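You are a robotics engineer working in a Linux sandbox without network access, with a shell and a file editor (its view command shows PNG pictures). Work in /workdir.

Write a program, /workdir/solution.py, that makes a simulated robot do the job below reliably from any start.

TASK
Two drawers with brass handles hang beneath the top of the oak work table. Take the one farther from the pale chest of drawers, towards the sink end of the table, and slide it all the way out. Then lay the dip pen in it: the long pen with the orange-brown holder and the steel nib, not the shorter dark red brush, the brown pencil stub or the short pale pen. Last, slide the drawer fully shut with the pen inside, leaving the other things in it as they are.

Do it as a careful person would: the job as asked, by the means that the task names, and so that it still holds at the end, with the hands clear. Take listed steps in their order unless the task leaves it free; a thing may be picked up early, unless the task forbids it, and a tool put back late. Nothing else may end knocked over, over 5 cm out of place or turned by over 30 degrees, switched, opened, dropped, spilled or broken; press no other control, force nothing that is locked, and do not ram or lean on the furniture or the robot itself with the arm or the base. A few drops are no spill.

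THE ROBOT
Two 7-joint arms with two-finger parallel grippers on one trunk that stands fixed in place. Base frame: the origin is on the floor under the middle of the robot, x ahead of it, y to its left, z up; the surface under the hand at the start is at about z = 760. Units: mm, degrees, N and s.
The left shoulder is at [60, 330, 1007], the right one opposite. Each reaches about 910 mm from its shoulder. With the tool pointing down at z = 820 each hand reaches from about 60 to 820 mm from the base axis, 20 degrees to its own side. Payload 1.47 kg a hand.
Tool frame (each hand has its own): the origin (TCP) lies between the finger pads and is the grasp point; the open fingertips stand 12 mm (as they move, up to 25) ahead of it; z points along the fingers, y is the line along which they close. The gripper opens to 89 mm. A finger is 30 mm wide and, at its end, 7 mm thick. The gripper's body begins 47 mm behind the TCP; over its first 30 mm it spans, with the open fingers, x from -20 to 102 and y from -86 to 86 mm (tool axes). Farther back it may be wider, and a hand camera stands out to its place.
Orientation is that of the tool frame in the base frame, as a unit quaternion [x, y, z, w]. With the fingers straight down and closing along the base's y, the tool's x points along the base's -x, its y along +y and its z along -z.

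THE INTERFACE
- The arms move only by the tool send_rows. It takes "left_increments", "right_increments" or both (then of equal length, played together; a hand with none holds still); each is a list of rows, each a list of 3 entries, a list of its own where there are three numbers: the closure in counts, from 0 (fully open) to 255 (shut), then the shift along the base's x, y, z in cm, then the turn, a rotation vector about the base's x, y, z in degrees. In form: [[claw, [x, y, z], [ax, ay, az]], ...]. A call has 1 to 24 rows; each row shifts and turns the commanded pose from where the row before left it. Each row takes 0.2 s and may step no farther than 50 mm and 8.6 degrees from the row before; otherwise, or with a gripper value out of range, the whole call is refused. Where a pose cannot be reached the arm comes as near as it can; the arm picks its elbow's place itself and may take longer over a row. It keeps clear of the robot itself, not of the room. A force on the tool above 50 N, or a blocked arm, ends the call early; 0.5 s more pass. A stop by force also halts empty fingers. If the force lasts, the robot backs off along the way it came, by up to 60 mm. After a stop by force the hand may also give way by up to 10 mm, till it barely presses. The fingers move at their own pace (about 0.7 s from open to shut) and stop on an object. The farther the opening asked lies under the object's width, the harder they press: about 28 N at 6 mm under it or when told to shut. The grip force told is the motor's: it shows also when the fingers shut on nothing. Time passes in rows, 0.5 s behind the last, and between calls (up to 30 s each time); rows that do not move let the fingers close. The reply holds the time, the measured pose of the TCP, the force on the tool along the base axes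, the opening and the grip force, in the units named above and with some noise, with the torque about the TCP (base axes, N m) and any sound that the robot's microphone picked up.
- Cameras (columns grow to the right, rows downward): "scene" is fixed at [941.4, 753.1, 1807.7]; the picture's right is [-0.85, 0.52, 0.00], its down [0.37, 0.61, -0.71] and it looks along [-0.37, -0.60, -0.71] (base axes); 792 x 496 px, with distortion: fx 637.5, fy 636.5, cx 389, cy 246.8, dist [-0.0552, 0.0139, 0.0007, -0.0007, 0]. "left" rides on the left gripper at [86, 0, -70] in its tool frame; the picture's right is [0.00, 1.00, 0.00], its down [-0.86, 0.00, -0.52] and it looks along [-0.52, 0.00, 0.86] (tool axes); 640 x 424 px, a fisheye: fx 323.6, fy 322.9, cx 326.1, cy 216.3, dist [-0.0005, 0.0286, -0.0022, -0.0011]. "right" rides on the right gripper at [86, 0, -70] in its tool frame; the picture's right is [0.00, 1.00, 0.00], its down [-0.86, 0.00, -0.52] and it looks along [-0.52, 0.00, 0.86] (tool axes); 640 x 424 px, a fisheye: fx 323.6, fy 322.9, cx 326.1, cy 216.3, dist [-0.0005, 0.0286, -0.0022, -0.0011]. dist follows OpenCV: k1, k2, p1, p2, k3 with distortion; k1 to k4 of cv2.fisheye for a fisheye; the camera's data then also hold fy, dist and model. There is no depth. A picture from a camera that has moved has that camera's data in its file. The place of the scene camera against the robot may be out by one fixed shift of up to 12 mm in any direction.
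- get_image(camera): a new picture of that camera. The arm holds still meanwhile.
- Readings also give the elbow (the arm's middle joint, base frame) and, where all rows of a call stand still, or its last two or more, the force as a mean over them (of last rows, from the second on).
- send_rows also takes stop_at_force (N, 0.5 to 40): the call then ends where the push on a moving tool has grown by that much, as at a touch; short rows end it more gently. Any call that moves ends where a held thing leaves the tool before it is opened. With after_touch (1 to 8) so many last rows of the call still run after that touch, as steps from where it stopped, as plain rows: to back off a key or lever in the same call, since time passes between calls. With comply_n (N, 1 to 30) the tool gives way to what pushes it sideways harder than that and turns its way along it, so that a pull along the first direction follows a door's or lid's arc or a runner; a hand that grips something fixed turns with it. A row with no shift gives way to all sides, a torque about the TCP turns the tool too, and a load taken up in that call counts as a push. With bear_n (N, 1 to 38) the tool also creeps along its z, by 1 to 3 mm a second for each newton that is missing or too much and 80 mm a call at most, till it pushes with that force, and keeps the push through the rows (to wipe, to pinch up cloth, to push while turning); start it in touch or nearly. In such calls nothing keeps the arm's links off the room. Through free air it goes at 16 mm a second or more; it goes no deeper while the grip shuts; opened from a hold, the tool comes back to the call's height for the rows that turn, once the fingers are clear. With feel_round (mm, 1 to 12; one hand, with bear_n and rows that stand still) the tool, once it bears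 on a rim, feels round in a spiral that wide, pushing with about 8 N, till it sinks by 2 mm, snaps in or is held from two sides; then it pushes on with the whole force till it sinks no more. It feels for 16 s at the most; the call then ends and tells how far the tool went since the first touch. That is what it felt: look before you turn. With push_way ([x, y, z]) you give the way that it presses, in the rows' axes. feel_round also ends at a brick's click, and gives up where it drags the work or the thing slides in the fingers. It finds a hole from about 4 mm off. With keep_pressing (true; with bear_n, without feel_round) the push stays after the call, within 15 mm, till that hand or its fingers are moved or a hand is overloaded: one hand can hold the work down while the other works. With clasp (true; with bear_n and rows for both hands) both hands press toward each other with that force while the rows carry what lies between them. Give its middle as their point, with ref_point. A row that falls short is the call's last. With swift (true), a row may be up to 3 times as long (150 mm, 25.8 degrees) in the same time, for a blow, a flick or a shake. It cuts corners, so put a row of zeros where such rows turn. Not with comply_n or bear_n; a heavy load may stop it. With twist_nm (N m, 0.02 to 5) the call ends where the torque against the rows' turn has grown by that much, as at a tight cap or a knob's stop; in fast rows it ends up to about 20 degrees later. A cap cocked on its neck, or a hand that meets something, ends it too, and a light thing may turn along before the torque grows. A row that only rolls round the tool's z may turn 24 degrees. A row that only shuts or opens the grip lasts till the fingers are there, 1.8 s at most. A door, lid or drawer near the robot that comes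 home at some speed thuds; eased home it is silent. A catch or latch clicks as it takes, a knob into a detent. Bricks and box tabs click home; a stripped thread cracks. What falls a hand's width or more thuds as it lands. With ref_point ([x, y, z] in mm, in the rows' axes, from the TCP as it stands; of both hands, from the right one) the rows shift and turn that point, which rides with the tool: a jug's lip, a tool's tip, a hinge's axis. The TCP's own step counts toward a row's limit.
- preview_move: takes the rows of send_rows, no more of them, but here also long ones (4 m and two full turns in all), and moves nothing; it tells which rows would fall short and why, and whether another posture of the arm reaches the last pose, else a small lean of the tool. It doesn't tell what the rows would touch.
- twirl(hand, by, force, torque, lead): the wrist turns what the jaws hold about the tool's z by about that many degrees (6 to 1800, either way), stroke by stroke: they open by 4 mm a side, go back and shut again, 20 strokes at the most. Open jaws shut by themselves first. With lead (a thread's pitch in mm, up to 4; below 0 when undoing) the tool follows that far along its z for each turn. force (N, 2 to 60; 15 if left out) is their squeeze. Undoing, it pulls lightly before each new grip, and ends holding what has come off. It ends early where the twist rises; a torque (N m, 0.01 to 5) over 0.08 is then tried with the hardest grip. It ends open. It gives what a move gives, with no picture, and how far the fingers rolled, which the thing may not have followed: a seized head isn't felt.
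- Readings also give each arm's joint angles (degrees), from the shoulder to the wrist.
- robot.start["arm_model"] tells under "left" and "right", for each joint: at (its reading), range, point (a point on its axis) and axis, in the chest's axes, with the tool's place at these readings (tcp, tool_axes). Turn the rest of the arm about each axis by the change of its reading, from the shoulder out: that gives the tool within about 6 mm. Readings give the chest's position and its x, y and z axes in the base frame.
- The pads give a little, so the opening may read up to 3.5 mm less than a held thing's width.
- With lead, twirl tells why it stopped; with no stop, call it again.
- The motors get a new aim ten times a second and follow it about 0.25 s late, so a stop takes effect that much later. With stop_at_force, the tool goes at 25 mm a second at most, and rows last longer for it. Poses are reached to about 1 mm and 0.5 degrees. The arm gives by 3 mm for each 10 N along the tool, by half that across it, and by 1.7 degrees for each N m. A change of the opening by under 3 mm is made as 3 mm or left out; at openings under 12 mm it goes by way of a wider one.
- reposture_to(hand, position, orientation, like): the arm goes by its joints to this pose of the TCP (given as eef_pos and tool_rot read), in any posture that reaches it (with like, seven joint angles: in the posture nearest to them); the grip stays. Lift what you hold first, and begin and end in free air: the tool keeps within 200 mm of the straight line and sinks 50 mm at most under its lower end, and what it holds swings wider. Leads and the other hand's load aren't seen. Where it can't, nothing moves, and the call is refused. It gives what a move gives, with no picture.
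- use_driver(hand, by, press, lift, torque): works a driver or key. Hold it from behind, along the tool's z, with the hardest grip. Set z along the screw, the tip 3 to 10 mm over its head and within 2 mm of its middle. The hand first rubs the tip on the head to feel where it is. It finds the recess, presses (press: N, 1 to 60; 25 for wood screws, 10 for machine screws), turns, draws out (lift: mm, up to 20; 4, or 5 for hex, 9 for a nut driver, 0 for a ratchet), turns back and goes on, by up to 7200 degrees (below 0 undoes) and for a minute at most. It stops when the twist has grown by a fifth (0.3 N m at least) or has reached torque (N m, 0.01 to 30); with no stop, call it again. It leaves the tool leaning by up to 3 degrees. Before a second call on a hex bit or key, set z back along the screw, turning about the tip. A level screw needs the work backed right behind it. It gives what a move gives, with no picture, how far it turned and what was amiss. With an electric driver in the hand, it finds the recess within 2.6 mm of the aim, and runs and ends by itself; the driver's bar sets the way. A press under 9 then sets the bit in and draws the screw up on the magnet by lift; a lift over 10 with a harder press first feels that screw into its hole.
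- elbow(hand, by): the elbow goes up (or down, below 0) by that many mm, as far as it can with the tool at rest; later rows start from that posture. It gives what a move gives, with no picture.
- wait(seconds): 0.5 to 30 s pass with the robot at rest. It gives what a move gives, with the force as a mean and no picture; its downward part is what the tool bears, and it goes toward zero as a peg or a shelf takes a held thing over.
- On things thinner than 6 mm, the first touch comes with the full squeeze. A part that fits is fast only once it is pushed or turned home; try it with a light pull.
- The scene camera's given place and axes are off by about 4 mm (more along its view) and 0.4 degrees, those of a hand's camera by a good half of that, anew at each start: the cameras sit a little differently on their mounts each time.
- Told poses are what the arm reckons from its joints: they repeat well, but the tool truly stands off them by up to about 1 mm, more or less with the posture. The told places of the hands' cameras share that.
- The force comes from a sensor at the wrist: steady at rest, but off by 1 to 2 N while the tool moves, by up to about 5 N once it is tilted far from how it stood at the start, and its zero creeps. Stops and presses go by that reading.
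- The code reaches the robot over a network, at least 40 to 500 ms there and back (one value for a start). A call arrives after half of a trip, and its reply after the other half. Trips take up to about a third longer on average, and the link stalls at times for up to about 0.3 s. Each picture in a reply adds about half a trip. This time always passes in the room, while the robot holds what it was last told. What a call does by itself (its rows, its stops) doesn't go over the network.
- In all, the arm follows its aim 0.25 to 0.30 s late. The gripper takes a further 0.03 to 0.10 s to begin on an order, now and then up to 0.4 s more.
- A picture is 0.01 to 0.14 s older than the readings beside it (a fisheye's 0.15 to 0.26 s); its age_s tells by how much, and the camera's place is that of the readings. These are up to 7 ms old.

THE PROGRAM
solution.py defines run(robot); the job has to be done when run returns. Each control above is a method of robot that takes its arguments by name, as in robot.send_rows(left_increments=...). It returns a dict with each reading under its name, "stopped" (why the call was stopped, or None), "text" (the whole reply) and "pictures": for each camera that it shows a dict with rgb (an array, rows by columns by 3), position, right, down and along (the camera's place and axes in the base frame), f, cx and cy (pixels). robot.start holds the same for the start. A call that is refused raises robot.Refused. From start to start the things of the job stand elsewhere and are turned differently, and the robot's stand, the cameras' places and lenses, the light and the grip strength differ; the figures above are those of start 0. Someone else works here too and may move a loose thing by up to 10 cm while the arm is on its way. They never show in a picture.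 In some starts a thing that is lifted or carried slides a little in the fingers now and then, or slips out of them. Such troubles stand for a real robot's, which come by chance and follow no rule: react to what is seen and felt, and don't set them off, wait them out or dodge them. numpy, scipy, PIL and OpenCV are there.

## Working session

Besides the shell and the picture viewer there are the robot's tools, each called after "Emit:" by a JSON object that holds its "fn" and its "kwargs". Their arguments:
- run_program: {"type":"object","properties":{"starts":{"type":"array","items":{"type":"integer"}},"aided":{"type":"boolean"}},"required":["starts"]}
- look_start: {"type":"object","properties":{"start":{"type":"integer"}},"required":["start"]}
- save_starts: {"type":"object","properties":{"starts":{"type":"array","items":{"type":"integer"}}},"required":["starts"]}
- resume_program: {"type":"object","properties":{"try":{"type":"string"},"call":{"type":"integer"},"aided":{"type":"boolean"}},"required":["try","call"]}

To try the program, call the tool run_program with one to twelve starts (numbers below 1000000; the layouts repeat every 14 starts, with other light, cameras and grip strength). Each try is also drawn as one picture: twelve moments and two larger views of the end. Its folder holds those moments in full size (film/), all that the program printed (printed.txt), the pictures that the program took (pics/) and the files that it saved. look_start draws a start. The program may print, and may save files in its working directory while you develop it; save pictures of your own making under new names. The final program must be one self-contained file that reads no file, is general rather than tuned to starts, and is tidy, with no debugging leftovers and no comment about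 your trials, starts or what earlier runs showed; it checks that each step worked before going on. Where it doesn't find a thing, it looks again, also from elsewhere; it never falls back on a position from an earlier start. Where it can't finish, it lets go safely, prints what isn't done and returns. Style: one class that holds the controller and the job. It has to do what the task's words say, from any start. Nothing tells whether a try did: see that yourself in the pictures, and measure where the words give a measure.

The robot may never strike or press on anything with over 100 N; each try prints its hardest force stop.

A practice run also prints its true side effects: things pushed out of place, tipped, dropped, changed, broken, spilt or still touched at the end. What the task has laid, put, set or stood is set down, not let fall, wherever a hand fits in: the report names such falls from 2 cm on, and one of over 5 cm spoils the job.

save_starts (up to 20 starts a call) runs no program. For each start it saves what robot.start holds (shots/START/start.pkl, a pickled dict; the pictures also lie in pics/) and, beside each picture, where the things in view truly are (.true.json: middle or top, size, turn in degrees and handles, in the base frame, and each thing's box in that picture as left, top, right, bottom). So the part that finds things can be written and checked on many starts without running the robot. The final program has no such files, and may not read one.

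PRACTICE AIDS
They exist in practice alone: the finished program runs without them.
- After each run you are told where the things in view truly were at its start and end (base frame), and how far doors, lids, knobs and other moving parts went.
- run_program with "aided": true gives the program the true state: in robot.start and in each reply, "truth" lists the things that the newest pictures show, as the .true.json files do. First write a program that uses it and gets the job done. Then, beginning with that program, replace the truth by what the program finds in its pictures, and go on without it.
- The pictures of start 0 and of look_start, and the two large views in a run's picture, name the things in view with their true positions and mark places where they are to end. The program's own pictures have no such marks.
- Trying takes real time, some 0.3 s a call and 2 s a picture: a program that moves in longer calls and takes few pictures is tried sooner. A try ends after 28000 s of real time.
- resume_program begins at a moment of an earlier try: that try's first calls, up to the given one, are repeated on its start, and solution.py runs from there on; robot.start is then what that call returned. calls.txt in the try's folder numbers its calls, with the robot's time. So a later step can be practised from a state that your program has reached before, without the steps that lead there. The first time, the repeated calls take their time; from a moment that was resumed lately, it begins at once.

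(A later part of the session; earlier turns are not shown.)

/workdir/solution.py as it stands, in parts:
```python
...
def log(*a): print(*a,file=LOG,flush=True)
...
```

```bash
cd /workdir && cat src/60_transfer.py src/9_log.txt src/9_run.txt build.sh lg.sh sm.sh; ls runs | tail -20
```

```text
    # ------------------------------------------------------------------ planning the pen's way

    def holds(self):
        """Ways to hold a lying pen: the tool's pose in the pen's own frame, fingertips on the ground, and a cost."""
        tips = self.hand_points(PEN_GAP)[0]
        for place, side, pitch, roll in itertools.product((-10, 10, 28, 45), (-1, 1), (0, -12, 12, -24, 24, -36, 36), (0, -9, 9)):
            tool = self.turn([1, 0, 0], roll) @ self.turn([0, 1, 0], pitch) @ self.tool_frame(-UP, [side, 0, 0])
            pinch = tool @ [0, 0, FINGERTIP - PEN_RADIUS] + [8 * np.sign(pitch), 0, 0]
            offset = np.array([place - pinch[0], -pinch[1], -(tips @ tool.T)[:, 2].min() - PEN_RADIUS])
            yield offset, tool, abs(pitch) / 8 + abs(roll) / 2 + max(place - 10, 0) / 25

    @staticmethod
    def held(pen, offset, tool):
        """The tool's pose (table frame) that holds a pen in this way."""
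        frame = np.column_stack([pen[1], np.cross(UP, pen[1]), UP])
        return pen[0] + frame @ offset, frame @ tool

    def spots(self, free):
        """Poses for the pen on the drawer's floor, each with a cost for lying near other things."""
        floor = DRAWER_FLOOR + PEN_RADIUS
        middles = np.array(list(itertools.product(np.arange(-150, 151, 10), np.arange(70, self.pulled - 70, 3), [floor])))
        found = []
        for heading in range(0, 180, 5):
            direction = self.turn(UP, heading)[:, 0]
            points = self.pen_points((middles[:, None], direction))
            lack = np.maximum(20 - free[self.cells(points)], 0)
            walls = np.minimum(DRAWER_INNER - abs(points[..., 0]), self.pulled - DRAWER_FRONT - points[..., 1])
            cost = (lack.mean(1) + lack.max(1)) / 4
            found += [(cost[i], middles[i], direction) for i in np.flatnonzero(np.minimum(walls, points[..., 1]).min(1) > 22)]
        spots = []
        for cost, middle, direction in sorted(found, key=lambda entry: entry[0]):
            if all(np.linalg.norm(middle - other[0][0]) > 35 for other in spots):
                spots.append(((middle, direction), cost))
            if len(spots) == 6:
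                break
        return spots

    def crowding(self, pose, parts, tops, free):
        """A cost for the hand, set down in a pose, being on or near other things."""
        tips, rest = (pose[0] + part @ pose[1].T for part in parts)
        points = np.vstack([tips + 4 * UP, rest])
        depths = [np.clip((top[self.cells(points)] - points[:, 2]).max() / 6, 0, 1) for top in tops]
        return np.dot(depths, [30, 5, 2]) + max(5 - free[self.cells(tips)].min(), 0) / 3

    def carry_path(self, grasp, release, crossing, body, top):
        """Poses (table frame) from over the grasp to over the release, as low as the things between allow.

        From the table the way leads by its clear front strip and over the edge where the drawer is below."""
        if grasp[0][1] > 0:
            lane, edge, floor = grasp[0], release[0], grasp[0][2] + 25
        else:
            lane = np.array([(3 * grasp[0][0] + crossing) / 4, max(grasp[0][1], -150), 0])
            edge, floor = np.array([crossing, -45, 0]), grasp[0][2] + 35
        path = [grasp, (lane, grasp[1]), (edge, release[1]), release]
        height = floor
        for (start, first), (end, last) in zip(path, path[1:]):
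            spin = Rotation.from_matrix(last @ first.T).as_rotvec()
            for part in np.linspace(0, 1, 9):
                points = (start + (end - start) * part) * [1, 1, 0] + body @ (Rotation.from_rotvec(spin * part).as_matrix() @ first).T
                height = max(height, (top[self.cells(points)] - points[:, 2]).max() + 15)
        return [(np.array([*place[:2], height]), tool) for place, tool in path], (height - floor) / 25

    def plan_transfer(self, pen, failed):
        """Go to free air over the pen and give the hand, its path, the hold and the spot; None if there is no way.

        Holds near the places along the pen that have `failed` before are avoided."""
        top, free = self.ground(pen)
        tops = [ndimage.maximum_filter(top, size) for size in (3, 6, 10)]
        parts = self.hand_points(PEN_GAP)
        spots = self.spots(free)
        choices = []
        for hand in HANDS:
            shoulder = self.to_table(self.arms[hand]["point"][1])

            def stretch(pose):
                return np.linalg.norm(pose[0] - WRIST * pose[1][:, 2] - shoulder)

            options = []
            for offset, tool, cost in self.holds():
                grasp = self.held(pen, offset, tool)
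                if stretch(grasp) > REACH:
                    continue
                cost += self.crowding(grasp, parts, tops, free) + sum(2 * (abs(offset[0] - other) < 9) for other in failed)
                for ((middle, direction), lack), way in itertools.product(spots, (-1, 1)):
                    release = self.held((middle, way * direction), offset, tool)
                    if stretch(release) < REACH and way * direction @ pen[1] > -0.95:
                        strained = sum(max(stretch(pose) - REACH + 50, 0) for pose in (grasp, release)) / 20
                        total = cost + lack + self.crowding(release, parts, tops, free)
                        options.append((total + strained, total, offset, tool, grasp, release, (middle, way * direction)))
            for _, cost, offset, tool, grasp, release, spot in sorted(options, key=lambda option: option[0])[:60]:
                body = np.vstack([parts[0][::3], parts[1][::5], (self.pen_points((-offset, np.array([1.0, 0, 0]))) - PEN_RADIUS * UP) @ tool])
                inward = (shoulder - grasp[0]) * [1, 1, 0] / np.linalg.norm(shoulder - grasp[0])
                for crossing, risk in ((np.clip(release[0][0], -90, 90), 0), (np.clip(shoulder[0], -150, 150), 0.7)):
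                    carry, height = self.carry_path(grasp, release, crossing, body, tops[2])
                    path = [(grasp[0] + 180 * UP + 60 * inward, grasp[1]), (grasp[0] + 115 * UP, grasp[1]), grasp, *carry,
                            release, (release[0] + 150 * UP, release[1])]
                    path = [(self.to_base(place), self.axes @ axes) for place, axes in path]
                    choices.append((hand, path, cost + risk + height, (offset, tool), spot))
        choice = self.go_to_best([choice for choice in choices if choice[2] < 30])
        return choice and (choice[0], choice[1], *choice[3:])

    # ------------------------------------------------------------------ moving the pen

    def set_down(self, hand, position):
        """Lower the tool till it touches, which should be at `position`; tell how far above that it stays."""
        self.shift(hand, position + 12 * UP - self.position(hand), step=5, stop_at_force=6)
        for force in (3.5, 7):
            self.shift(hand, position - 6 * UP - self.position(hand), step=0.8, stop_at_force=force)
            if self.position(hand)[2] - position[2] < 3:
                break
        return self.position(hand)[2] - position[2]

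    def has_pen(self, hand):
        return 1.5 < self.gap(hand) < 10

    def rise(self, hand):
        """Lift the empty hand straight up into free air."""
        self.shift(hand, max(TABLE_TOP + 150 - self.position(hand)[2], 1) * UP, step=20)

    def confirm_pen(self, hand, path, pen):
        """The pen as seen from just above it; None if it no longer lies there."""
        self.grip(hand, LOOK_GAP)
        self.move(hand, *path[1])
        seen = self.fit_pen(self.look(hand), *pen, hidden=1)
        return seen if seen and self.apart(seen, pen) < 14 else None

    def pick_up(self, hand, pen, hold):
        """Set the fingertips down on both sides of the pen and close them; tell whether they hold it."""
        place, tool = self.held(pen, *hold)
        self.grip(hand, PEN_GAP)
        self.move(hand, self.to_base(place + 100 * UP), self.axes @ tool)
        if self.set_down(hand, self.to_base(place)) > 16:
            return False
        self.grip(hand, 0)
        return self.has_pen(hand)

    def carry(self, hand, path):
        """Bring the held pen down on its spot; tell whether it stayed in the fingers all the way."""
        self.shift(hand, (path[3][0] - self.position(hand)) * UP, step=8)
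        for pose in path[4:7]:
            if not self.has_pen(hand):
                return False
            if not self.move(hand, *pose, step=20) and self.has_pen(hand):
                raise RuntimeError("the arm is held up on its way with the pen")
        if self.has_pen(hand) and self.set_down(hand, path[7][0]) > 18 and self.has_pen(hand):
            raise RuntimeError("the pen does not get down to the drawer's floor")
        return self.has_pen(hand)

    def lies_in_drawer(self, hand, spot):
        """Whether the pen is seen on the drawer's floor, first from where the hand is."""
        self.grip(hand, FULL_GAP)
        pen = self.pen_in([self.look(hand)], spot[0], 90) or self.pen_in(self.survey(spot[0]), spot[0], 250)
        return bool(pen) and self.surfaces()[1][self.cells(self.pen_points(pen)[3:-3])].all()

    # ------------------------------------------------------------------ the job

    def open_drawer(self):
        self.find_table()
        self.find_handle()
        self.work_drawer(DRAWER_TRAVEL)

    def put_pen_in(self):
        if not self.survey((0, self.pulled / 2 - 25)):
            raise RuntimeError("neither hand can look into the drawer")
        last, failed = None, []
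        for _ in range(12):
            pen = self.find_pen(last)
            last = pen[0]
            plan = self.plan_transfer(pen, failed)
            if not plan:
                continue
            hand, path, hold, spot = plan
            pen = self.confirm_pen(hand, path, pen)
            laid = pen and self.pick_up(hand, pen, hold) and self.carry(hand, path)
            last = self.to_table(self.position(hand))
            if pen:
                failed.append(hold[0][0])
                self.grip(hand, RELEASE_GAP)
                self.shift(hand, 30 * UP, step=5)
            self.rise(hand)
            if laid and self.lies_in_drawer(hand, spot):
                return
        raise RuntimeError("no hand gets the pen into the drawer")

    def shut_drawer(self):
        self.park(self.work_drawer(0))

    def let_go(self):
        """Set down or release whatever a hand holds, and draw it back."""
        for hand in HANDS:
            if self.claw[hand] == 255 and self.rotation(hand)[2, 2] < -0.5:
                place = self.to_table(self.position(hand))
                self.set_down(hand, self.to_base([place[0], place[1], self.level_at(place) + FINGERTIP]))
                self.grip(hand, RELEASE_GAP)
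                self.rise(hand)
            elif self.claw[hand] == 255:
                self.leave_bar(hand)

    def do_job(self):
        steps = {"opening the drawer": self.open_drawer, "laying the pen in it": self.put_pen_in,
                 "shutting the drawer": self.shut_drawer}
        for index, step in enumerate(steps.values()):
            try:
                step()
            except (RuntimeError, self.robot.Refused) as trouble:
                print(f"Not done: {', '.join(list(steps)[index:])} ({trouble}).")
                self.let_go()
                return
        print("Done: the pen lies in the shut drawer.")


import time, traceback, pickle
LOG=open('log.txt','w')
def log(*a): print(*a,file=LOG,flush=True)
def short(v):
    if isinstance(v,np.ndarray): return str(np.round(v,1 if np.abs(v).max()>1.01 else 2).tolist()) if 0<v.size<8 else 'arr'
    if isinstance(v,dict): return 'dict'
    if isinstance(v,(list,tuple)): return '('+','.join(short(x) for x in v[:4])+')'
    if isinstance(v,float): return '%.1f'%v
    return str(v)[:30]
COUNT=[0]
def wrap(name):
    f=getattr(PenIntoDrawer,name)
    def g(self,*a,**k):
        t=time.process_time()
        try: r=f(self,*a,**k)
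        except Exception as e:
            log(self.now['time'],name,'RAISED',repr(e)[:200]); raise
        h=a[0] if a and isinstance(a[0],str) else None
        if name=='chart':
            COUNT[0]+=1
            pickle.dump(dict(pictures=a[0],centre=a[1],origin=self.origin,axes=self.axes,pulled=self.pulled,clutter=self.clutter.astype(np.float16),bare=self.bare),open('chart%d.pkl'%COUNT[0],'wb'))
        extra=[]
        if name=='fit_pen': extra=[getattr(self,'dbg',None)]; self.dbg=None
        if name in('find_table','find_handle','work_drawer'): extra=['ORIGIN',short(self.origin),self.axes[:,1].round(4),short(self.to_base(self.bar)),self.pulled]
        if name=='go_to_best' and r: r_=(r[0],r[2])
        elif name=='plan_transfer' and r: r_=(r[0],(r[2][0],r[2][1][:,2],r[2][1][:,0]),r[3],r[1][4][0][2])
        elif name=='pens_in': r_=[(round(float(p[0])*100),p[1][:2].round()) for p in r]
        else: r_=r
        log(self.now['time'],name,'' if name in('go_to_best','pick_up','carry','confirm_pen') else short(a),k or '','->',short(r_),*extra,*( [short(self.to_table(self.position(h))),short(self.force(h)),self.gap(h),short(np.degrees(self.joints(h)).round())] if h else []),(self.now['stopped'] or '')[:60],'cpu %.1f'%(time.process_time()-t))
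        return r
    setattr(PenIntoDrawer,name,g)
for name in 'find_table find_handle work_drawer table_edge crossing measure_bar take_bar slide go go_to_best move shift grip chart pens_in fit_pen find_pen plan_transfer set_down confirm_pen pick_up carry lies_in_drawer'.split(): wrap(name)
def run(robot):
    try: PenIntoDrawer(robot).do_job()
    except Exception: log(traceback.format_exc()); print('CRASHED',traceback.format_exc()[-300:])

def run(robot):
    PenIntoDrawer(robot).do_job()
#!/bin/bash
cd /workdir; cat src/[0-8]*.py > core.py; cat core.py src/${1:-9_run.txt} > ${2:-solution.py}
#!/bin/bash
grep -vE "^\S+ (move|shift|grip|go|pens_in|go_to_best|crossing|table_edge) |fit_pen.*-> None" /workdir/runs/$1/log.txt | sed -E 's/ cpu [0-9.]+$//; s/\.0\b//g; s/, /,/g; s/dict,?//g; s/stopped in row/STOP/' | cut -c1-${2:-200}
#!/bin/bash
# one line per run
cd /workdir/runs
for d in "$@"; do python3 - $d <<'P'
import sys,re
d=sys.argv[1]; L=open(d+'/log.txt').read().split('\n')
def n(k,x=''): return sum(1 for l in L if re.match(r'\S+ '+k+' ',l) and x in l)
pl=[re.search(r'-> \((\w+),\((\[.*?\]),(\[.*?\]).*?\),\((\[.*?\]),(\[.*?\])\),([\d.]+)',l) for l in L if ' plan_transfer ' in l]
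print(d,'edge',n('table_edge'),'bar',n('measure_bar'),'/none',n('measure_bar','-> None'),'take',n('take_bar'),'/F',n('take_bar','-> False'),'surveys',n('chart'),'confirm',n('confirm_pen'),'/none',n('confirm_pen','-> None'),'pick',n('pick_up'),'/F',n('pick_up','-> False'),'carry/F',n('carry','-> False'),'go/F',n('go','-> False'),'move/F',sum(1 for l in L if ' move ' in l and '-> False' in l),
 ' '.join(m and '%s s%s z%s @%s h%s;'%(m[1][0],m[2].split(',')[0][1:],m[3].replace(' ','').replace('0.0','0'),m[4].replace(', 649.5','').replace('.0','').replace(' ',''),m[6][:3]) or 'NOPLAN' for m in pl[:4]))
P
done
003_start0
004_start0
005_start4
005_start8
006_start0
007_start4
007_start5
008_start3
008_start8
009_start1
009_start2
009_start6
009_start7
009_start8
010_start10
010_start11
010_start12
010_start13
010_start6
010_start9
```

```bash
cd /workdir && ls runs/010_start9; ./lg.sh 010_start9 230 | sed -n 12,80p
```

```text
calls.txt
chart1.pkl
chart2.pkl
chart3.pkl
chart4.pkl
chart5.pkl
chart6.pkl
film
film.png
log.txt
pics
printed.txt
solution.py
131.3 fit_pen ([-360.9,-232.7,763.5],[-0.12,0.99,0]) {'hidden': 1} -> ([-359.5,-232.6,763.5],[-0.11,0.99,0]) [-10.  45.  29.   7.  -8.  41.  -1.   5.  63.] 
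131.3 fit_pen ([-360.9,-232.7,763.5],[-0.12,0.99,0]) {'hidden': 1} -> ([-360.8,-232.2,763.5],[-0.1,1,0]) [-9. 46. 33. 19. -3. 41.  9. 14. 73.] 
131.3 fit_pen ([-360.9,-232.7,763.5],[-0.12,0.99,0]) {'hidden': 1} -> ([-359.7,-231.6,763.5],[-0.08,1,0]) [-9. 46. 34. 28. -4. 43. 25. 28. 86.] 
167.7 chart ((),[-360.9,-232.7,760])  -> None 
167.7 fit_pen ([-531.9,-220.7,763.5],[-1,0,0])  -> ([-520.9,-220.2,763.5],[-1,-0.01,0]) [  3.  39.  62.  42.   6.  42. -26. -66.  23.] 
167.7 fit_pen ([-520.9,-220.2,763.5],[-1,-0.01,0]) {'hidden': 1} -> ([-520.9,-220.2,763.5],[-1,-0.01,0]) [  3.  39.  62.  42.   6.  42. -26. -66.  23.] 
167.7 fit_pen ([-358.9,-237.1,763.5],[-0.1,0.99,0])  -> ([-358.3,-231.5,763.5],[-0.1,0.99,0]) [-14.  44.  29.  13. -10.  41.  -3.   8.  64.] 
167.7 fit_pen ([-358.3,-231.5,763.5],[-0.1,0.99,0]) {'hidden': 1} -> ([-358.3,-231.5,763.5],[-0.1,0.99,0]) [-14.  44.  29.  13. -10.  41.  -3.   8.  64.] 
167.7 fit_pen ([-358.3,-231.5,763.5],[-0.1,0.99,0]) {'hidden': 1} -> ([-357.5,-231.4,763.5],[-0.08,1,0]) [-16.  42.  31.  22. -15.  40.  12.  10.  74.] 
167.7 fit_pen ([-358.3,-231.5,763.5],[-0.1,0.99,0]) {'hidden': 1} -> ([-358.7,-231.5,763.5],[-0.08,1,0]) [-11.  47.  36.  31.  -6.  44.  42.  20.  88.] 
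167.7 fit_pen ([-358.3,-231.5,763.5],[-0.1,0.99,0]) {'hidden': 1} -> ([-357.9,-230.9,763.5],[-0.07,1,0]) [-13.  43.  36.  33. -10.  42.  32.  29.  88.] 
167.7 find_pen (None)  -> ([-358.3,-231.5,763.5],[-0.1,0.99,0]) 
197.6 plan_transfer (([-358.3,-231.5,763.5],[-0.1,0.99,0]),())  -> (right,([-10,-0,21.5],[0,0,-1],[-1,0,0]),([-70,136,649.5],[-1,0.09,0]),820) 
201.4 confirm_pen   -> None [-357.2,-241.5,900.8] [0,0.3,0.1] 46 [-11,30,6,88,-4,63,35] 
218 chart ((),[-357.2,-241.5,760])  -> None 
218 fit_pen ([-360.8,-235.8,763.5],[-0.1,0.99,0])  -> ([-360.6,-231.3,763.5],[-0.09,1,0]) [-16.  42.  28.  20. -18.  36.  11.  -2.  74.] 
218 fit_pen ([-360.6,-231.3,763.5],[-0.09,1,0]) {'hidden': 1} -> ([-360.6,-231.3,763.5],[-0.09,1,0]) [-16.  42.  28.  20. -18.  36.  11.  -2.  74.] 
218 fit_pen ([-360.6,-231.3,763.5],[-0.09,1,0]) {'hidden': 1} -> ([-360.7,-230.8,763.5],[-0.07,1,0]) [-16.  42.  34.  28. -15.  39.  33.  24.  78.] 
218 fit_pen ([-360.6,-231.3,763.5],[-0.09,1,0]) {'hidden': 1} -> ([-362,-231.4,763.5],[-0.09,1,0]) [-14.  45.  31.  24. -13.  40.  20.  13.  78.] 
218 fit_pen ([-360.6,-231.3,763.5],[-0.09,1,0]) {'hidden': 1} -> ([-362.4,-231.4,763.5],[-0.08,1,0]) [-13.  45.  34.  30. -10.  42.  42.  27.  87.] 
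218 find_pen ([-357.2,-241.5,900.8])  -> ([-360.6,-231.3,763.5],[-0.09,1,0]) 
251.5 plan_transfer (([-360.6,-231.3,763.5],[-0.09,1,0]),())  -> (right,([-10,-0,21.5],[0,0,-1],[-1,0,0]),([-70,136,649.5],[-1,0.09,0]),820) 
255.2 confirm_pen   -> None [-359,-241.2,899.2] [-0.1,0.4,0.1] 45.6 [5,30,-14,89,8,63,29] 
271.8 chart ((),[-359,-241.2,760])  -> None 
271.8 fit_pen ([-357.7,-239.5,763.5],[-0.1,0.99,0])  -> ([-358.1,-235,763.5],[-0.09,1,0]) [-9. 48. 32. 25. -7. 43. 24. 11. 92.] 
271.8 fit_pen ([-358.1,-235,763.5],[-0.09,1,0]) {'hidden': 1} -> ([-358.1,-235,763.5],[-0.09,1,0]) [-9. 48. 32. 25. -7. 43. 24. 11. 92.] 
271.8 fit_pen ([-358.1,-235,763.5],[-0.09,1,0]) {'hidden': 1} -> ([-357.6,-235.5,763.5],[-0.1,1,0]) [-12.  44.  29.  21. -12.  39.  11.   5.  80.] 
271.8 fit_pen ([-358.1,-235,763.5],[-0.09,1,0]) {'hidden': 1} -> ([-357.6,-234.5,763.5],[-0.08,1,0]) [-10.  46.  38.  32.  -8.  43.  42.  38.  93.] 
271.8 fit_pen ([-358.1,-235,763.5],[-0.09,1,0]) {'hidden': 1} -> ([-356.6,-234.4,763.5],[-0.08,1,0]) [-14.  43.  34.  28. -12.  42.  31.  29.  81.] 
271.8 find_pen ([-359,-241.2,899.2])  -> ([-358.1,-235,763.5],[-0.09,1,0]) 
304 plan_transfer (([-358.1,-235,763.5],[-0.09,1,0]),())  -> (right,([-10,-0,21.5],[0,0,-1],[-1,0,0]),([-70,136,649.5],[-1,0.09,0]),820) 
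307.8 confirm_pen   -> None [-357.2,-245,900] [-0.1,0.3,0.1] 46 [26,38,-44,86,28,67,17] 
325 chart ((),[-357.2,-245,760])  -> None 
325 fit_pen ([-362.2,-234.7,763.5],[-0.05,1,0])  -> ([-362.6,-233.8,763.5],[-0.07,1,0]) [-15.  42.  36.  30. -15.  39.  32.  34.  75.] 
325 fit_pen ([-362.6,-233.8,763.5],[-0.07,1,0]) {'hidden': 1} -> ([-362.6,-233.8,763.5],[-0.07,1,0]) [-15.  42.  36.  30. -15.  39.  32.  34.  75.] 
325 fit_pen ([-362.6,-233.8,763.5],[-0.07,1,0]) {'hidden': 1} -> ([-363.2,-233.3,763.5],[-0.07,1,0]) [-13.  44.  37.  33. -11.  40.  40.  41.  74.] 
325 fit_pen ([-362.6,-233.8,763.5],[-0.07,1,0]) {'hidden': 1} -> ([-363.1,-233.8,763.5],[-0.08,1,0]) [-15.  45.  32.  23. -16.  39.  22.  12.  77.] 
325 fit_pen ([-362.6,-233.8,763.5],[-0.07,1,0]) {'hidden': 1} -> ([-364.4,-233.9,763.5],[-0.08,1,0]) [-12.  46.  34.  29. -12.  40.  36.  10.  85.] 
325 find_pen ([-357.2,-245,900])  -> ([-362.6,-233.8,763.5],[-0.07,1,0]) 
358.1 plan_transfer (([-362.6,-233.8,763.5],[-0.07,1,0]),())  -> (right,([10,-0,21.5],[0,0,-1],[1,0,0]),([-70,136,649.5],[1,-0.09,-0]),820) 
361.8 fit_pen ([-362.6,-233.8,763.5],[-0.07,1,0]) {'hidden': 1} -> ([-362,-236.7,763.5],[-0.07,1,0]) [-17.  42.  37.  35. -15.  41.  36.  44.  34.] 
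361.8 confirm_pen   -> ([-362,-236.7,763.5],[-0.07,1,0]) [-363.9,-224,900.2] [-0.3,0.1,0.1] 46.4 [-32,30,33,93,-18,62,-134] 
373.1 set_down (right,[646.8,-388.7,785])  -> 0.9 [-362.6,-226.9,785.9] [-0.7,0.2,0.7] 21.6 [-30,40,28,97,-24,49,-130] STOP 18 (right hand): the force on the tool change
374.4 pick_up   -> True [-362.6,-226.9,785.8] [-0.2,0.2,0] 7.6 [-30,40,28,97,-24,49,-130] 
396.3 set_down (right,[603,81.1,671])  -> 0.9 [-59.9,135.3,671.9] [-0.5,0.3,0.6] 7.6 [30,68,12,62,-14,52,3] STOP 18 (right hand): the force on the tool change
396.3 carry   -> True [-59.9,135.3,671.9] [-0.5,0.3,0.6] 7.6 [30,68,12,62,-14,52,3] STOP 18 (right hand): the force on the tool change
404.8 fit_pen ([-68.6,134.4,649.5],[1,-0.05,0])  -> ([-69.1,134.4,649.5],[1,-0.08,0]) [ 3. 37. 35. 28.  7. 41. 48. 46. 98.] 
404.8 fit_pen ([-69.1,134.4,649.5],[1,-0.08,0]) {'hidden': 1} -> ([-69.1,134.4,649.5],[1,-0.08,0]) [ 3. 37. 35. 28.  7. 41. 48. 46. 98.] 
404.8 lies_in_drawer (right,([-70,136,649.5],[1,-0.09,-0]))  -> True [-60.3,135.6,911] [-0.4,0.3,0] 88.4 [30,49,14,55,-11,77,1] 
425.6 measure_bar (left,[0,308.4,682.6],arr)  -> [11.1,307.6,682.6] [-0.3,382.8,673.7] [-0.2,0.7,-0.2] 46.4 [-60,60,25,135,96,60,-104] 
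434.5 take_bar (left,arr,[0,308.4,682.6])  -> True [0.3,312.7,681] [-0.7,2.6,-0.3] 9.6 [-53,62,31,129,105,56,-103] 
453 slide (left,-318.4,8)  -> True [-1.3,-7.7,680.8] [0.1,2.1,-0.3] 9.6 [-10,82,39,73,123,35,-92] STOP 17 (left hand): the force on the tool changed
461.5 measure_bar (left,[0,-12.1,682.6],arr)  -> [-1.1,-10.5,682.7] [-0.2,61.7,673.7] [-0.4,-0.2,-0.7] 46 [-20,77,37,90,124,42,-98] 
464.1 work_drawer (0)  -> left ORIGIN [749.6,35.8,0] [-0.7099  0.7043  0.    ] [756.7,28.8,682.6] 0 
```

```bash
cd /workdir && ./lg.sh 010_start11 230 | sed -n 12,80p; echo; ./lg.sh 010_start12 230 | sed -n 12,80p
```

```text
126.4 fit_pen ([-255.8,-280.7,763.5],[0.8,-0.61,0]) {'hidden': 1} -> ([-256.1,-280.3,763.5],[0.79,-0.61,0]) [ 3. 45. 47. 35. -1. 41. 13. 19. 68.] 
126.4 fit_pen ([-255.8,-280.7,763.5],[0.8,-0.61,0]) {'hidden': 1} -> ([-256,-280.2,763.5],[0.79,-0.61,0]) [ 7. 48. 47. 36.  4. 45. 30. 30. 69.] 
126.4 fit_pen ([-255.8,-280.7,763.5],[0.8,-0.61,0]) {'hidden': 1} -> ([-255.9,-280,763.5],[0.79,-0.61,0]) [ 3. 47. 46. 39.  3. 45. 26. 25. 58.] 
167.1 chart ((),[-255.8,-280.7,760])  -> None 
167.1 fit_pen ([-257.2,-277.7,763.5],[0.78,-0.63,0])  -> ([-257,-279.8,763.5],[0.79,-0.62,0]) [-3. 40. 38. 25. -4. 39. -0. -5. 50.] 
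167.1 fit_pen ([-257,-279.8,763.5],[0.79,-0.62,0]) {'hidden': 1} -> ([-257,-279.8,763.5],[0.79,-0.62,0]) [-3. 40. 38. 25. -4. 39. -0. -5. 50.] 
167.1 fit_pen ([-257,-279.8,763.5],[0.79,-0.62,0]) {'hidden': 1} -> ([-257.6,-278.9,763.5],[0.78,-0.62,0]) [-6. 39. 36. 26. -6. 38. -3. -6. 52.] 
167.1 fit_pen ([-257,-279.8,763.5],[0.79,-0.62,0]) {'hidden': 1} -> ([-256.9,-279.6,763.5],[0.8,-0.61,0]) [-3. 40. 41. 33. -4. 37.  5.  2. 51.] 
167.1 fit_pen ([-257,-279.8,763.5],[0.79,-0.62,0]) {'hidden': 1} -> ([-257.2,-279.3,763.5],[0.8,-0.61,0]) [-6. 39. 37. 34. -6. 36. -2. -6. 24.] 
167.1 find_pen (None)  -> ([-257,-279.8,763.5],[0.79,-0.62,0]) 
197.9 plan_transfer (([-257,-279.8,763.5],[0.79,-0.62,0]),())  -> (right,([13.5,3.3,26.5],[0.21,-0.15,-0.97],[0.98,0.03,0.21]),([-70,136,649.5],[1,-0.09,-0]),825) 
201.6 fit_pen ([-257,-279.8,763.5],[0.79,-0.62,0]) {'hidden': 1} -> ([-258.7,-277.1,763.5],[0.78,-0.63,0]) [-5. 43. 41. 26. -9. 41.  3. -2. 39.] 
201.6 confirm_pen   -> ([-258.7,-277.1,763.5],[0.78,-0.63,0]) [-244.6,-285.3,905.2] [0,0.1,0.1] 46.4 [-32,51,46,68,-47,64,8] 
212.8 set_down (right,[765.4,-412.3,790])  -> 0.3 [-246,-283.3,790.3] [-0.2,0.1,0.6] 22 [-31,59,41,74,-53,52,15] STOP 19 (right hand): the force on the tool change
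213.9 pick_up   -> True [-246,-283.2,790.3] [-0.1,0.1,0.1] 7.2 [-31,59,41,74,-53,52,15] 
217.2 carry   -> False [-217,-203.8,825.1] [0.2,0.1,0.1] 0 [-31,49,44,86,-53,52,24] STOP 5 (right hand): the held thing left the tool;
235.9 chart ((),[-217,-203.8,760])  -> None 
235.9 fit_pen ([-235.1,-238.9,763.5],[0.81,-0.59,0])  -> ([-240.7,-237.2,763.5],[0.82,-0.57,0]) [-2. 25. 36. 26.  3. 34. 25.  5. 47.] 
235.9 fit_pen ([-240.7,-237.2,763.5],[0.82,-0.57,0]) {'hidden': 1} -> ([-240.7,-237.2,763.5],[0.82,-0.57,0]) [-2. 25. 36. 26.  3. 35. 25.  5. 47.] 
235.9 fit_pen ([-240.7,-237.2,763.5],[0.82,-0.57,0]) {'hidden': 1} -> ([-240.4,-236.8,763.5],[0.82,-0.57,0]) [-2. 26. 33. 27.  3. 35. 23. -3. 40.] 
235.9 fit_pen ([-240.7,-237.2,763.5],[0.82,-0.57,0]) {'hidden': 1} -> ([-239.8,-237.7,763.5],[0.83,-0.55,0]) [ 3. 24. 38. 30.  7. 34. 27.  9. 53.] 
235.9 fit_pen ([-240.7,-237.2,763.5],[0.82,-0.57,0]) {'hidden': 1} -> ([-240.3,-237.5,763.5],[0.84,-0.55,0]) [ 4. 21. 34. 32.  8. 30. 17. -3. 50.] 
235.9 find_pen ([-217,-203.8,825.1])  -> ([-240.7,-237.2,763.5],[0.82,-0.57,0]) 
268.9 plan_transfer (([-240.7,-237.2,763.5],[0.82,-0.57,0]),(13.5))  -> (right,([-10,-0,21.5],[0,0,-1],[1,0,0]),([-70,136,649.5],[1,-0.09,-0]),820) 
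274.1 fit_pen ([-240.7,-237.2,763.5],[0.82,-0.57,0]) {'hidden': 1} -> ([-242,-233.8,763.5],[0.81,-0.59,0]) [-17.  35.  42.  29.  -9.  43.  24.  17.  33.] 
274.1 confirm_pen   -> ([-242,-233.8,763.5],[0.81,-0.59,0]) [-249,-232.8,899.7] [-0.3,0.2,0.2] 45.6 [-19,48,26,62,-19,74,-6] 
285.1 set_down (right,[723.7,-376,785])  -> 0.9 [-250,-227.5,785.9] [-0.6,0.1,0.7] 21.6 [-20,54,25,71,-23,60,-1] STOP 18 (right hand): the force on the tool change
286.5 pick_up   -> True [-250.1,-227.4,785.9] [-0.4,0.1,0.2] 7.6 [-20,54,25,71,-23,60,-1] 
307.1 set_down (right,[586.3,2.3,671])  -> 0.4 [-80.2,137.2,671.4] [-0.3,-0.1,0.5] 7.2 [11,59,28,85,-35,45,12] STOP 19 (right hand): the force on the tool change
307.1 carry   -> True [-80.2,137.2,671.4] [-0.3,-0.1,0.5] 7.2 [11,59,28,85,-35,45,12] STOP 19 (right hand): the force on the tool change
315.6 fit_pen ([-70.2,134.5,649.5],[0.99,-0.1,0])  -> ([-69.8,133.5,649.5],[1,-0.1,0]) [-8. 34. 33. 25. -1. 40. 40. 33. 65.] 
315.6 fit_pen ([-69.8,133.5,649.5],[1,-0.1,0]) {'hidden': 1} -> ([-69.8,133.5,649.5],[1,-0.1,0]) [-8. 34. 33. 25. -1. 40. 40. 33. 65.] 
315.6 lies_in_drawer (right,([-70,136,649.5],[1,-0.09,-0]))  -> True [-80.2,137.4,909.2] [-0.1,-0.1,-0.1] 88.8 [6,38,37,81,-24,69,6] 
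333.8 measure_bar (left,[0,311.5,682.5],arr)  -> [6.6,310,684.2] [-0.1,386.5,664.8] [-0.9,-0.2,-0.3] 46.4 [-43,66,17,133,104,77,-110] 
342.6 take_bar (left,arr,[0,311.5,684.2])  -> True [-0.6,315.9,681.3] [-4.1,-1,-3] 9.6 [-38,64,24,129,114,72,-108] 
360.7 slide (left,-321.5,8)  -> True [-0.4,-4.2,681.3] [-1.5,-0.1,-0.4] 9.6 [1,86,33,66,131,45,-93] STOP 14 (left hand): the force on the tool changed
368.8 measure_bar (left,[0,-8.6,684.2],arr)  -> [0.8,-7.7,684.3] [-0.3,66.5,666.9] [-0.9,-0.6,-0.2] 46.4 [-9,80,32,85,131,54,-99] 
371.1 work_drawer (0)  -> left ORIGIN [745.4,-34.4,0] [-0.7065  0.7077  0.    ] [752.4,-41.5,684.2] 0 

120.5 fit_pen ([-309.9,-269.1,763.5],[0.95,0.31,0]) {'hidden': 1} -> ([-309.7,-269.9,763.5],[0.95,0.31,0]) [-9. 43. 44. 33. -7. 43.  7. -8. 48.] 
120.5 fit_pen ([-309.9,-269.1,763.5],[0.95,0.31,0]) {'hidden': 1} -> ([-308.4,-269,763.5],[0.95,0.31,0]) [-13.  42.  41.  28. -13.  39.  -7. -22.  56.] 
120.5 fit_pen ([-309.9,-269.1,763.5],[0.95,0.31,0]) {'hidden': 1} -> ([-308.6,-269.9,763.5],[0.95,0.3,0]) [-11.  39.  39.  29.  -8.  38.  -8. -12.  54.] 
120.5 find_pen (None)  -> ([-309.9,-269.1,763.5],[0.95,0.31,0]) 
153.3 plan_transfer (([-309.9,-269.1,763.5],[0.95,0.31,0]),())  -> (right,([-10,-0,21.5],[0,0,-1],[1,0,0]),([-60,136,649.5],[1,0,0]),820) 
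158.1 fit_pen ([-309.9,-269.1,763.5],[0.95,0.31,0]) {'hidden': 1} -> ([-334,-275.9,763.5],[0.95,0.32,0]) [ 4. 23. 34. 40.  4. 22.  4. -4. 53.] 
158.1 confirm_pen   -> None [-319.5,-272.3,900.2] [0.2,-0.2,-0.2] 45.5 [-24,35,21,82,-13,66,-64] 
175.3 chart ((),[-319.5,-272.3,760])  -> None 
175.3 fit_pen ([-301.9,-268.2,763.5],[0.95,0.31,0])  -> ([-310.7,-270.3,763.5],[0.95,0.32,0]) [-5. 41. 46. 39. -2. 43. 21.  8. 53.] 
175.3 fit_pen ([-310.7,-270.3,763.5],[0.95,0.32,0]) {'hidden': 1} -> ([-310.7,-270.3,763.5],[0.95,0.32,0]) [-5. 41. 46. 39. -2. 43. 21.  8. 53.] 
175.3 fit_pen ([-310.7,-270.3,763.5],[0.95,0.32,0]) {'hidden': 1} -> ([-311.9,-271.3,763.5],[0.95,0.32,0]) [-5. 40. 43. 40. -1. 42. 28.  7. 55.] 
175.3 fit_pen ([-310.7,-270.3,763.5],[0.95,0.32,0]) {'hidden': 1} -> ([-310.2,-270,763.5],[0.95,0.31,0]) [-8. 42. 43. 34. -3. 41.  8.  7. 47.] 
175.3 fit_pen ([-310.7,-270.3,763.5],[0.95,0.32,0]) {'hidden': 1} -> ([-310.5,-271,763.5],[0.95,0.31,0]) [-11.  40.  43.  34.  -8.  41.  13.  -1.  45.] 
175.3 find_pen ([-319.5,-272.3,900.2])  -> ([-310.7,-270.3,763.5],[0.95,0.32,0]) 
204.7 plan_transfer (([-310.7,-270.3,763.5],[0.95,0.32,0]),())  -> (right,([-10,-0,21.5],[0,0,-1],[1,0,0]),([-60,136,649.5],[1,0,0]),820) 
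208.1 fit_pen ([-310.7,-270.3,763.5],[0.95,0.32,0]) {'hidden': 1} -> ([-312.4,-268.4,763.5],[0.95,0.31,0]) [ 5. 36. 42. 38.  8. 38.  8. -2. 56.] 
208.1 confirm_pen   -> ([-312.4,-268.4,763.5],[0.95,0.31,0]) [-319.5,-273.7,900] [0.2,0,-0.1] 46 [-26,36,24,81,-15,66,-64] 
218.7 set_down (right,[674.8,-424.2,785])  -> 0.2 [-322,-271.6,785.2] [0,0.1,0.3] 22 [-25,44,20,88,-18,52,-61] STOP 19 (right hand): the force on the tool change
220 pick_up   -> False [-322.1,-271.5,785.2] [-0.1,-0.2,-0.3] 0 [-25,44,20,88,-18,52,-61] 
237.2 chart ((),[-322.1,-271.5,760])  -> None 
237.2 fit_pen ([-327.8,-207.1,763.5],[0.99,0.16,0])  -> ([-329.6,-208.3,763.5],[0.98,0.21,0]) [-3. 38. 40. 34. -4. 41. 54. 43. 49.] 
237.2 fit_pen ([-329.6,-208.3,763.5],[0.98,0.21,0]) {'hidden': 1} -> ([-329.6,-208.3,763.5],[0.98,0.21,0]) [-3. 38. 40. 34. -4. 41. 54. 43. 49.] 
237.2 fit_pen ([-329.6,-208.3,763.5],[0.98,0.21,0]) {'hidden': 1} -> ([-329.6,-208.5,763.5],[0.98,0.21,0]) [-10.  37.  39.  35. -11.  41.  42.  33.  33.] 
237.2 fit_pen ([-329.6,-208.3,763.5],[0.98,0.21,0]) {'hidden': 1} -> ([-329.2,-207.6,763.5],[0.98,0.2,0]) [ -9.  38.  40.  32. -10.  40.  40.  23.  35.] 
237.2 fit_pen ([-329.6,-208.3,763.5],[0.98,0.21,0]) {'hidden': 1} -> ([-328.6,-207.9,763.5],[0.98,0.19,0]) [-16.  39.  39.  26. -17.  42.  36.  21.  33.] 
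237.2 find_pen ([-322.1,-271.5,785.2])  -> ([-329.6,-208.3,763.5],[0.98,0.21,0]) 
268.4 plan_transfer (([-329.6,-208.3,763.5],[0.98,0.21,0]),(-10))  -> (right,([10,-0,21.5],[0,0,-1],[1,0,0]),([-60,136,649.5],[1,0,0]),820) 
271.6 fit_pen ([-329.6,-208.3,763.5],[0.98,0.21,0]) {'hidden': 1} -> ([-331,-208.9,763.5],[0.98,0.21,0]) [-17.  30.  35.  30. -15.  35.  15.  24.  22.] 
271.6 confirm_pen   -> ([-331,-208.9,763.5],[0.98,0.21,0]) [-320.4,-206.2,899.9] [0.1,-0.1,-0.2] 46 [-26,25,25,98,-12,60,-54] 
281.9 set_down (right,[629.5,-378,785])  -> 0 [-320.7,-206.7,785] [-0.1,0,0.7] 22.5 [-23,35,21,103,-17,45,-51] STOP 16 (right hand): the force on the tool change
283.1 pick_up   -> True [-320.8,-206.7,784.9] [0.1,0,0] 7.5 [-23,35,21,103,-17,45,-51] 
303.7 set_down (right,[578.1,56.1,671])  -> -0.3 [-48.9,136,670.7] [0,-0.3,0.3] 7.5 [24,61,18,76,-22,46,3] STOP 20 (right hand): the force on the tool change
303.7 carry   -> True [-48.9,136,670.7] [0,-0.3,0.3] 7.5 [24,61,18,76,-22,46,3] STOP 20 (right hand): the force on the tool change
311.8 fit_pen ([-55.5,136,649.5],[1,0,0])  -> ([-57.5,136.2,649.5],[1,-0,0]) [-20.  34.  33.  29. -17.  38.  33.  28.  56.] 
311.8 fit_pen ([-57.5,136.2,649.5],[1,-0,0]) {'hidden': 1} -> ([-57.5,136.2,649.5],[1,-0,0]) [-20.  34.  33.  29. -17.  38.  33.  28.  56.] 
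311.8 lies_in_drawer (right,([-60,136,649.5],[1,0,0]))  -> True [-49.2,136.6,909.9] [-0.1,-0.1,-0.2] 88.8 [22,40,23,72,-15,71,-1] 
329.6 measure_bar (left,[0,311.5,683.2],arr)  -> [-0.6,311.9,683.1] [-0.6,386.9,665.7] [0.6,1.3,-0.9] 45.5 [-57,67,19,135,93,71,70] 
337.6 take_bar (left,arr,[0,311.5,683.1])  -> True [-0.7,315.8,681.4] [-0.3,1,-2.6] 9.5 [-51,67,27,133,104,67,69] 
355.2 slide (left,-321.5,8)  -> True [-1.2,-4.5,681.2] [0.3,1.9,-1.2] 9.5 [-12,85,42,80,127,45,76] STOP 14 (left hand): the force on the tool changed
362.5 measure_bar (left,[0,-8.9,683.1],arr)  -> [-0.5,-8.5,683.3] [0.2,65.7,665.7] [0.7,1.2,-1.1] 46.5 [-22,83,40,95,124,52,72] 
364.7 work_drawer (0)  -> left ORIGIN [709,-4.7,0] [-0.7082  0.706   0.    ] [716.1,-11.7,683.1] 0 
```

```bash
cd /workdir && grep -nE "fit_pen.*hidden.*None" runs/010_start9/log.txt | cut -c1-220; ls runs/010_start9/pics | tr '\n' ' '; grep -n get_image runs/010_start9/calls.txt | tr '\n' ';' | cut -c1-1800
```

```text
63:167.7 fit_pen (dict,[-520.9, -220.2, 763.5],[-1.0, -0.01, 0.0]) {'hidden': 1} -> None [  3.  35.  44.  73.   7.  39. -48. -66.  39.]  cpu 0.0
64:167.7 fit_pen (dict,[-520.9, -220.2, 763.5],[-1.0, -0.01, 0.0]) {'hidden': 1} -> None [  2.  60.  70.  70.   5.  65. -84. -85.  23.]  cpu 0.0
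65:167.7 fit_pen (dict,[-520.9, -220.2, 763.5],[-1.0, -0.01, 0.0]) {'hidden': 1} -> None [   2.   81.   76.   45.    6.   86.  -91. -101.   35.]  cpu 0.0
77:201.4 fit_pen (dict,[-358.3, -231.5, 763.5],[-0.1, 0.99, 0.0]) {'hidden': 1} -> None [-14.  38.  23.   4.  -7.  37. -19.  14.  39.]  cpu 0.0
99:255.2 fit_pen (dict,[-360.6, -231.3, 763.5],[-0.09, 1.0, 0.0]) {'hidden': 1} -> None [-11.  40.  22.   4.  -4.  39. -13.  14.  22.]  cpu 0.0
121:307.8 fit_pen (dict,[-358.1, -235.0, 763.5],[-0.09, 1.0, 0.0]) {'hidden': 1} -> None [-12.  38.  18.   4.  -5.  37. -16.  12.  29.]  cpu 0.0
000_left.json 000_left.png 000_right.json 000_right.png 000_scene.json 000_scene.png 003_left.json 003_left.png 006_right.json 006_right.png 020_left.json 020_left.png 023_left.json 023_left.png 031_left.json 031_left.png 034_left.json 034_left.png 054_left.json 054_left.png 057_left.json 057_left.png 065_left.json 065_left.png 068_left.json 068_left.png 072_left.json 072_left.png 075_left.json 075_left.png 083_right.json 083_right.png 086_right.json 086_right.png 090_right.json 090_right.png 093_right.json 093_right.png 098_right.json 098_right.png 101_right.json 101_right.png 104_right.json 104_right.png 108_right.json 108_right.png 115_right.json 115_right.png 122_right.json 122_right.png 125_right.json 125_right.png 128_right.json 128_right.png 131_right.json 131_right.png 138_right.json 138_right.png 145_right.json 145_right.png 148_right.json 148_right.png 151_right.json 151_right.png 154_right.json 154_right.png 161_right.json 161_right.png 167_right.json 167_right.png 171_right.json 171_right.png 174_right.json 174_right.png 177_right.json 177_right.png 184_right.json 184_right.png 204_right.json 204_right.png 213_left.json 213_left.png 216_left.json 216_left.png 231_left.json 231_left.png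 234_left.json 234_left.png 3:3 2.8 s get_image;6:6 5.2 s get_image;16:16 25.2 s get_image;19:19 28.0 s get_image;25:25 36.4 s get_image;28:28 38.9 s get_image;42:42 73.4 s get_image;45:45 75.8 s get_image;51:51 87.9 s get_image;54:54 90.3 s get_image;57:57 92.9 s get_image;60:60 96.1 s get_image;66:66 124.1 s get_image;69:69 126.5 s get_image;72:72 129.2 s get_image;75:75 131.6 s get_image;79:79 160.4 s get_image;82:82 162.9 s get_image;85:85 165.5 s get_image;88:88 167.9 s get_image;94:94 201.7 s get_image;100:100 210.4 s get_image;103:103 213.0 s get_image;106:106 215.7 s get_image;109:109 218.3 s get_image;115:115 255.5 s get_image;121:121 264.1 s get_image;124:124 266.8 s get_image;127:127 269.6 s get_image;130:130 272.1 s get_image;136:136 308.0 s get_image;142:142 317.7 s get_image;145:145 320.1 s get_image;148:148 322.7 s get_image;151:151 325.2 s get_image;157:157 362.0 s get_image;175:175 405.1 s get_image;183:183 423.4 s get_image;186:186 425.9 s get_image;200:200 459.2 s get_image;203:203 461.8 s get_image;
```

```bash
cd /workdir && python3 -c "
from PIL import Image
a=[Image.open('runs/010_start9/pics/%s_right.png'%n) for n in ('115','184')]+[Image.open('runs/010_start12/pics/'+sorted(f for f in __import__('os').listdir('runs/010_start12/pics') if f.endswith('right.png'))[0])]
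import os
print(sorted(f for f in os.listdir('runs/010_start12/pics') if f.endswith('.png')))
w=Image.new('RGB',(1280,424)); w.paste(a[0],(0,0)); w.paste(a[1],(640,0)); w.save('/tmp/a.png')"
```

```text
['000_left.png', '000_right.png', '000_scene.png', '003_left.png', '006_right.png', '019_left.png', '022_left.png', '029_left.png', '033_left.png', '052_left.png', '055_left.png', '064_left.png', '067_left.png', '071_left.png', '074_left.png', '081_right.png', '085_right.png', '088_right.png', '091_right.png', '098_right.png', '105_right.png', '108_right.png', '111_right.png', '115_right.png', '122_right.png', '137_right.png', '140_right.png', '143_right.png', '146_right.png', '153_right.png', '173_right.png', '182_left.png', '185_left.png', '201_left.png', '204_left.png']
```

View /tmp/a.png

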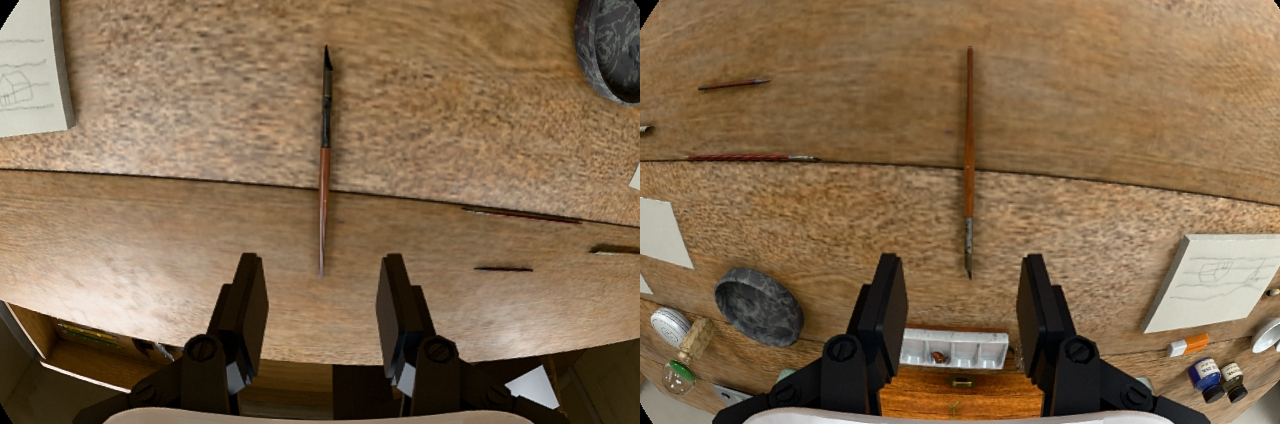

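```bash
cd /workdir && cat > /tmp/st.py <<'E'
import re,glob,numpy as np
rows=[]
for f in sorted(glob.glob('runs/0[01][0-9]_*/log.txt')):
    if f<'runs/010': continue
    for l in open(f):
        if ' fit_pen ' in l:
            m=re.search(r'\[([-\d\s.nan]+)\]\s+cpu',l)
            if m:
                v=np.array([float(x) for x in m[1].split()])
                if len(v)==9: rows.append((f[5:-8],'-> None' not in l,v,l[:70]))
A=np.array([r[2] for r in rows if r[1]])
print(len(A)); np.set_printoptions(suppress=True,linewidth=150)
print(np.nanpercentile(np.c_[A,A[:,6:8].mean(1)],[0,1,5,50,95,100],0).round())
E
python3 /tmp/st.py; cat rule.py | head -60; cat fit_test.py; ls -la /tmp/*.pkl 2>/dev/null | head
```

```text
112
[[-25.  21.  25.   7. -21.  17. -30. -66.  21. -46.]
 [-21.  23.  26.   7. -19.  17. -29. -62.  22. -44.]
 [-21.  24.  27.  13. -18.  28. -26. -27.  26. -27.]
 [ -9.  38.  34.  28.  -7.  39.  16.   8.  56.  12.]
 [  6.  47.  47.  39.   6.  44.  42.  43.  98.  40.]
 [  9.  49.  62.  42.   8.  45.  54.  46. 102.  48.]]
from tools import *
import warnings; warnings.simplefilter('ignore')
along, across = np.arange(-130, 130, 0.5), np.arange(-20, 20.1, 0.5)
def load():
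    C=[c for f in sorted(glob.glob('runs/*/cand*.pk')) for c in pickle.load(open(f,'rb'))]
    extra={'008_start3':[(-63,-61)],'009_start2':[(-295,-248)],'009_start6':[(-149,-52)]}
    extra.update(json.load(open('extra.json')) if glob.glob('extra.json') else {})
    for c in C:
        run=c['f'].split('/')[1]; s=int(run.split('start')[1]); h,u,n=tframe(s); t=truth(s%14)['dip pen']['centre']-h
        ps=[(t@u,t@n-10)]+list(extra.get(run,[])); m=c['m'][:2]
        c['label']='pen' if min(np.linalg.norm(m-p) for p in ps)<16 else 'nearpen' if min(np.linalg.norm(m-p) for p in ps)<110 and abs(m[1]+222)>12 else 'brush' if abs(m[1]+222)<14 and -640<m[0]<-470 else 'other'
    return C
def feats(c):
    smooth = cv2.blur(c['strip'].astype(np.float32), (9, 1)) + 6; known=c['known']
    own = np.log(smooth[abs(across) <= 1].mean(0))
    sides = np.log([np.median(smooth[abs(across - side) < 4], 0) for side in (-11, 11)])
    local, overall = np.diff(sides - own).min(0), np.diff(c['oak'] - own)
    wide=np.log(smooth[abs(across) <= 2.5].mean(0))
    tints = np.column_stack([local[:, 0], overall[:, 0], np.maximum(local, overall)[:, 1], abs(own - sides).max(2).min(0),(own-sides.mean(0)).mean(1),abs(wide - sides).max(2).min(0),np.diff(sides - wide).min(0)[:,0],np.diff(sides - wide).mean(0)[:,1]])
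    st = [tints[known & (along > a) & (along < b)] for a, b in ((-76, -31), (-22, 5), (5, 35), (35, 65))]
    return np.array([np.percentile(s, [50, 50, 50, 25,50,25,50,50], 0).diagonal() if len(s) > 24 else [np.nan] * 8 for s in st]).T
if __name__=='__main__':
    C=load(); R={}
    for c in C:
        redder,red,yellow,distinct,lum,dw,rw,yw=feats(c)
        if np.isnan(red).any(): continue
        base=not np.hstack([redder[1:] < [0.19, 0.12, 0.05],red[0] > red[1] - 0.17, distinct[0] < 0.17]).any()
        if base or c['label']=='pen': R.setdefault(c['label'],[]).append([base,c['score'],c['dist']/100,redder[1],redder[2],redder[3],red[1]-red[0],distinct[0],dw[0],(yellow-redder)[1:3].max(),(yellow-redder+.3*lum)[1:3].max(),rw[1]/redder[1],(yw-rw)[1:3].max(),lum[1]])
    print('base score dist r1 r2 r3 dred distinct distw y-r y-r+lum width yw-rw lum')
    for k,v in R.items():
        v=np.array(v,float); print(k,len(v)); print((100*np.percentile(v,[0,3,10,50,90,97,100],0)).round().astype(int))
from tools import *
import core,sys
def load_chart(f):
    c=pickle.load(open(f,'rb')); s=int(f.split('start')[1].split('/')[0]); J=job(s%14)
    J.origin,J.axes,J.pulled=c['origin'],c['axes'],c['pulled']; return J,c,s
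if __name__=='__main__':
  for f in sys.argv[1:]:
    J,c,s=load_chart(f); t=truth(s%14)['dip pen']; tp=J.to_table(t['centre'])
    for p in c['pictures'][::1]:
        for sc,m,d in J.pens_in(p,c['centre']+[0,0,3.5],400,1.5,np.arange(0,360,3.))[:14]:
            J.dbg=None; r=J.fit_pen(p,m,d)
            if r or sc>0.6: print(f[-11:],'%.2f'%sc,(m-tp)[:2].round(),'OK' if r else '--',(r[0]-tp)[:2].round(1) if r else '',(np.degrees(np.arctan2(*(J.axes@r[1])[1::-1]))-t['yaw']).round(1) if r else '',J.dbg)
```

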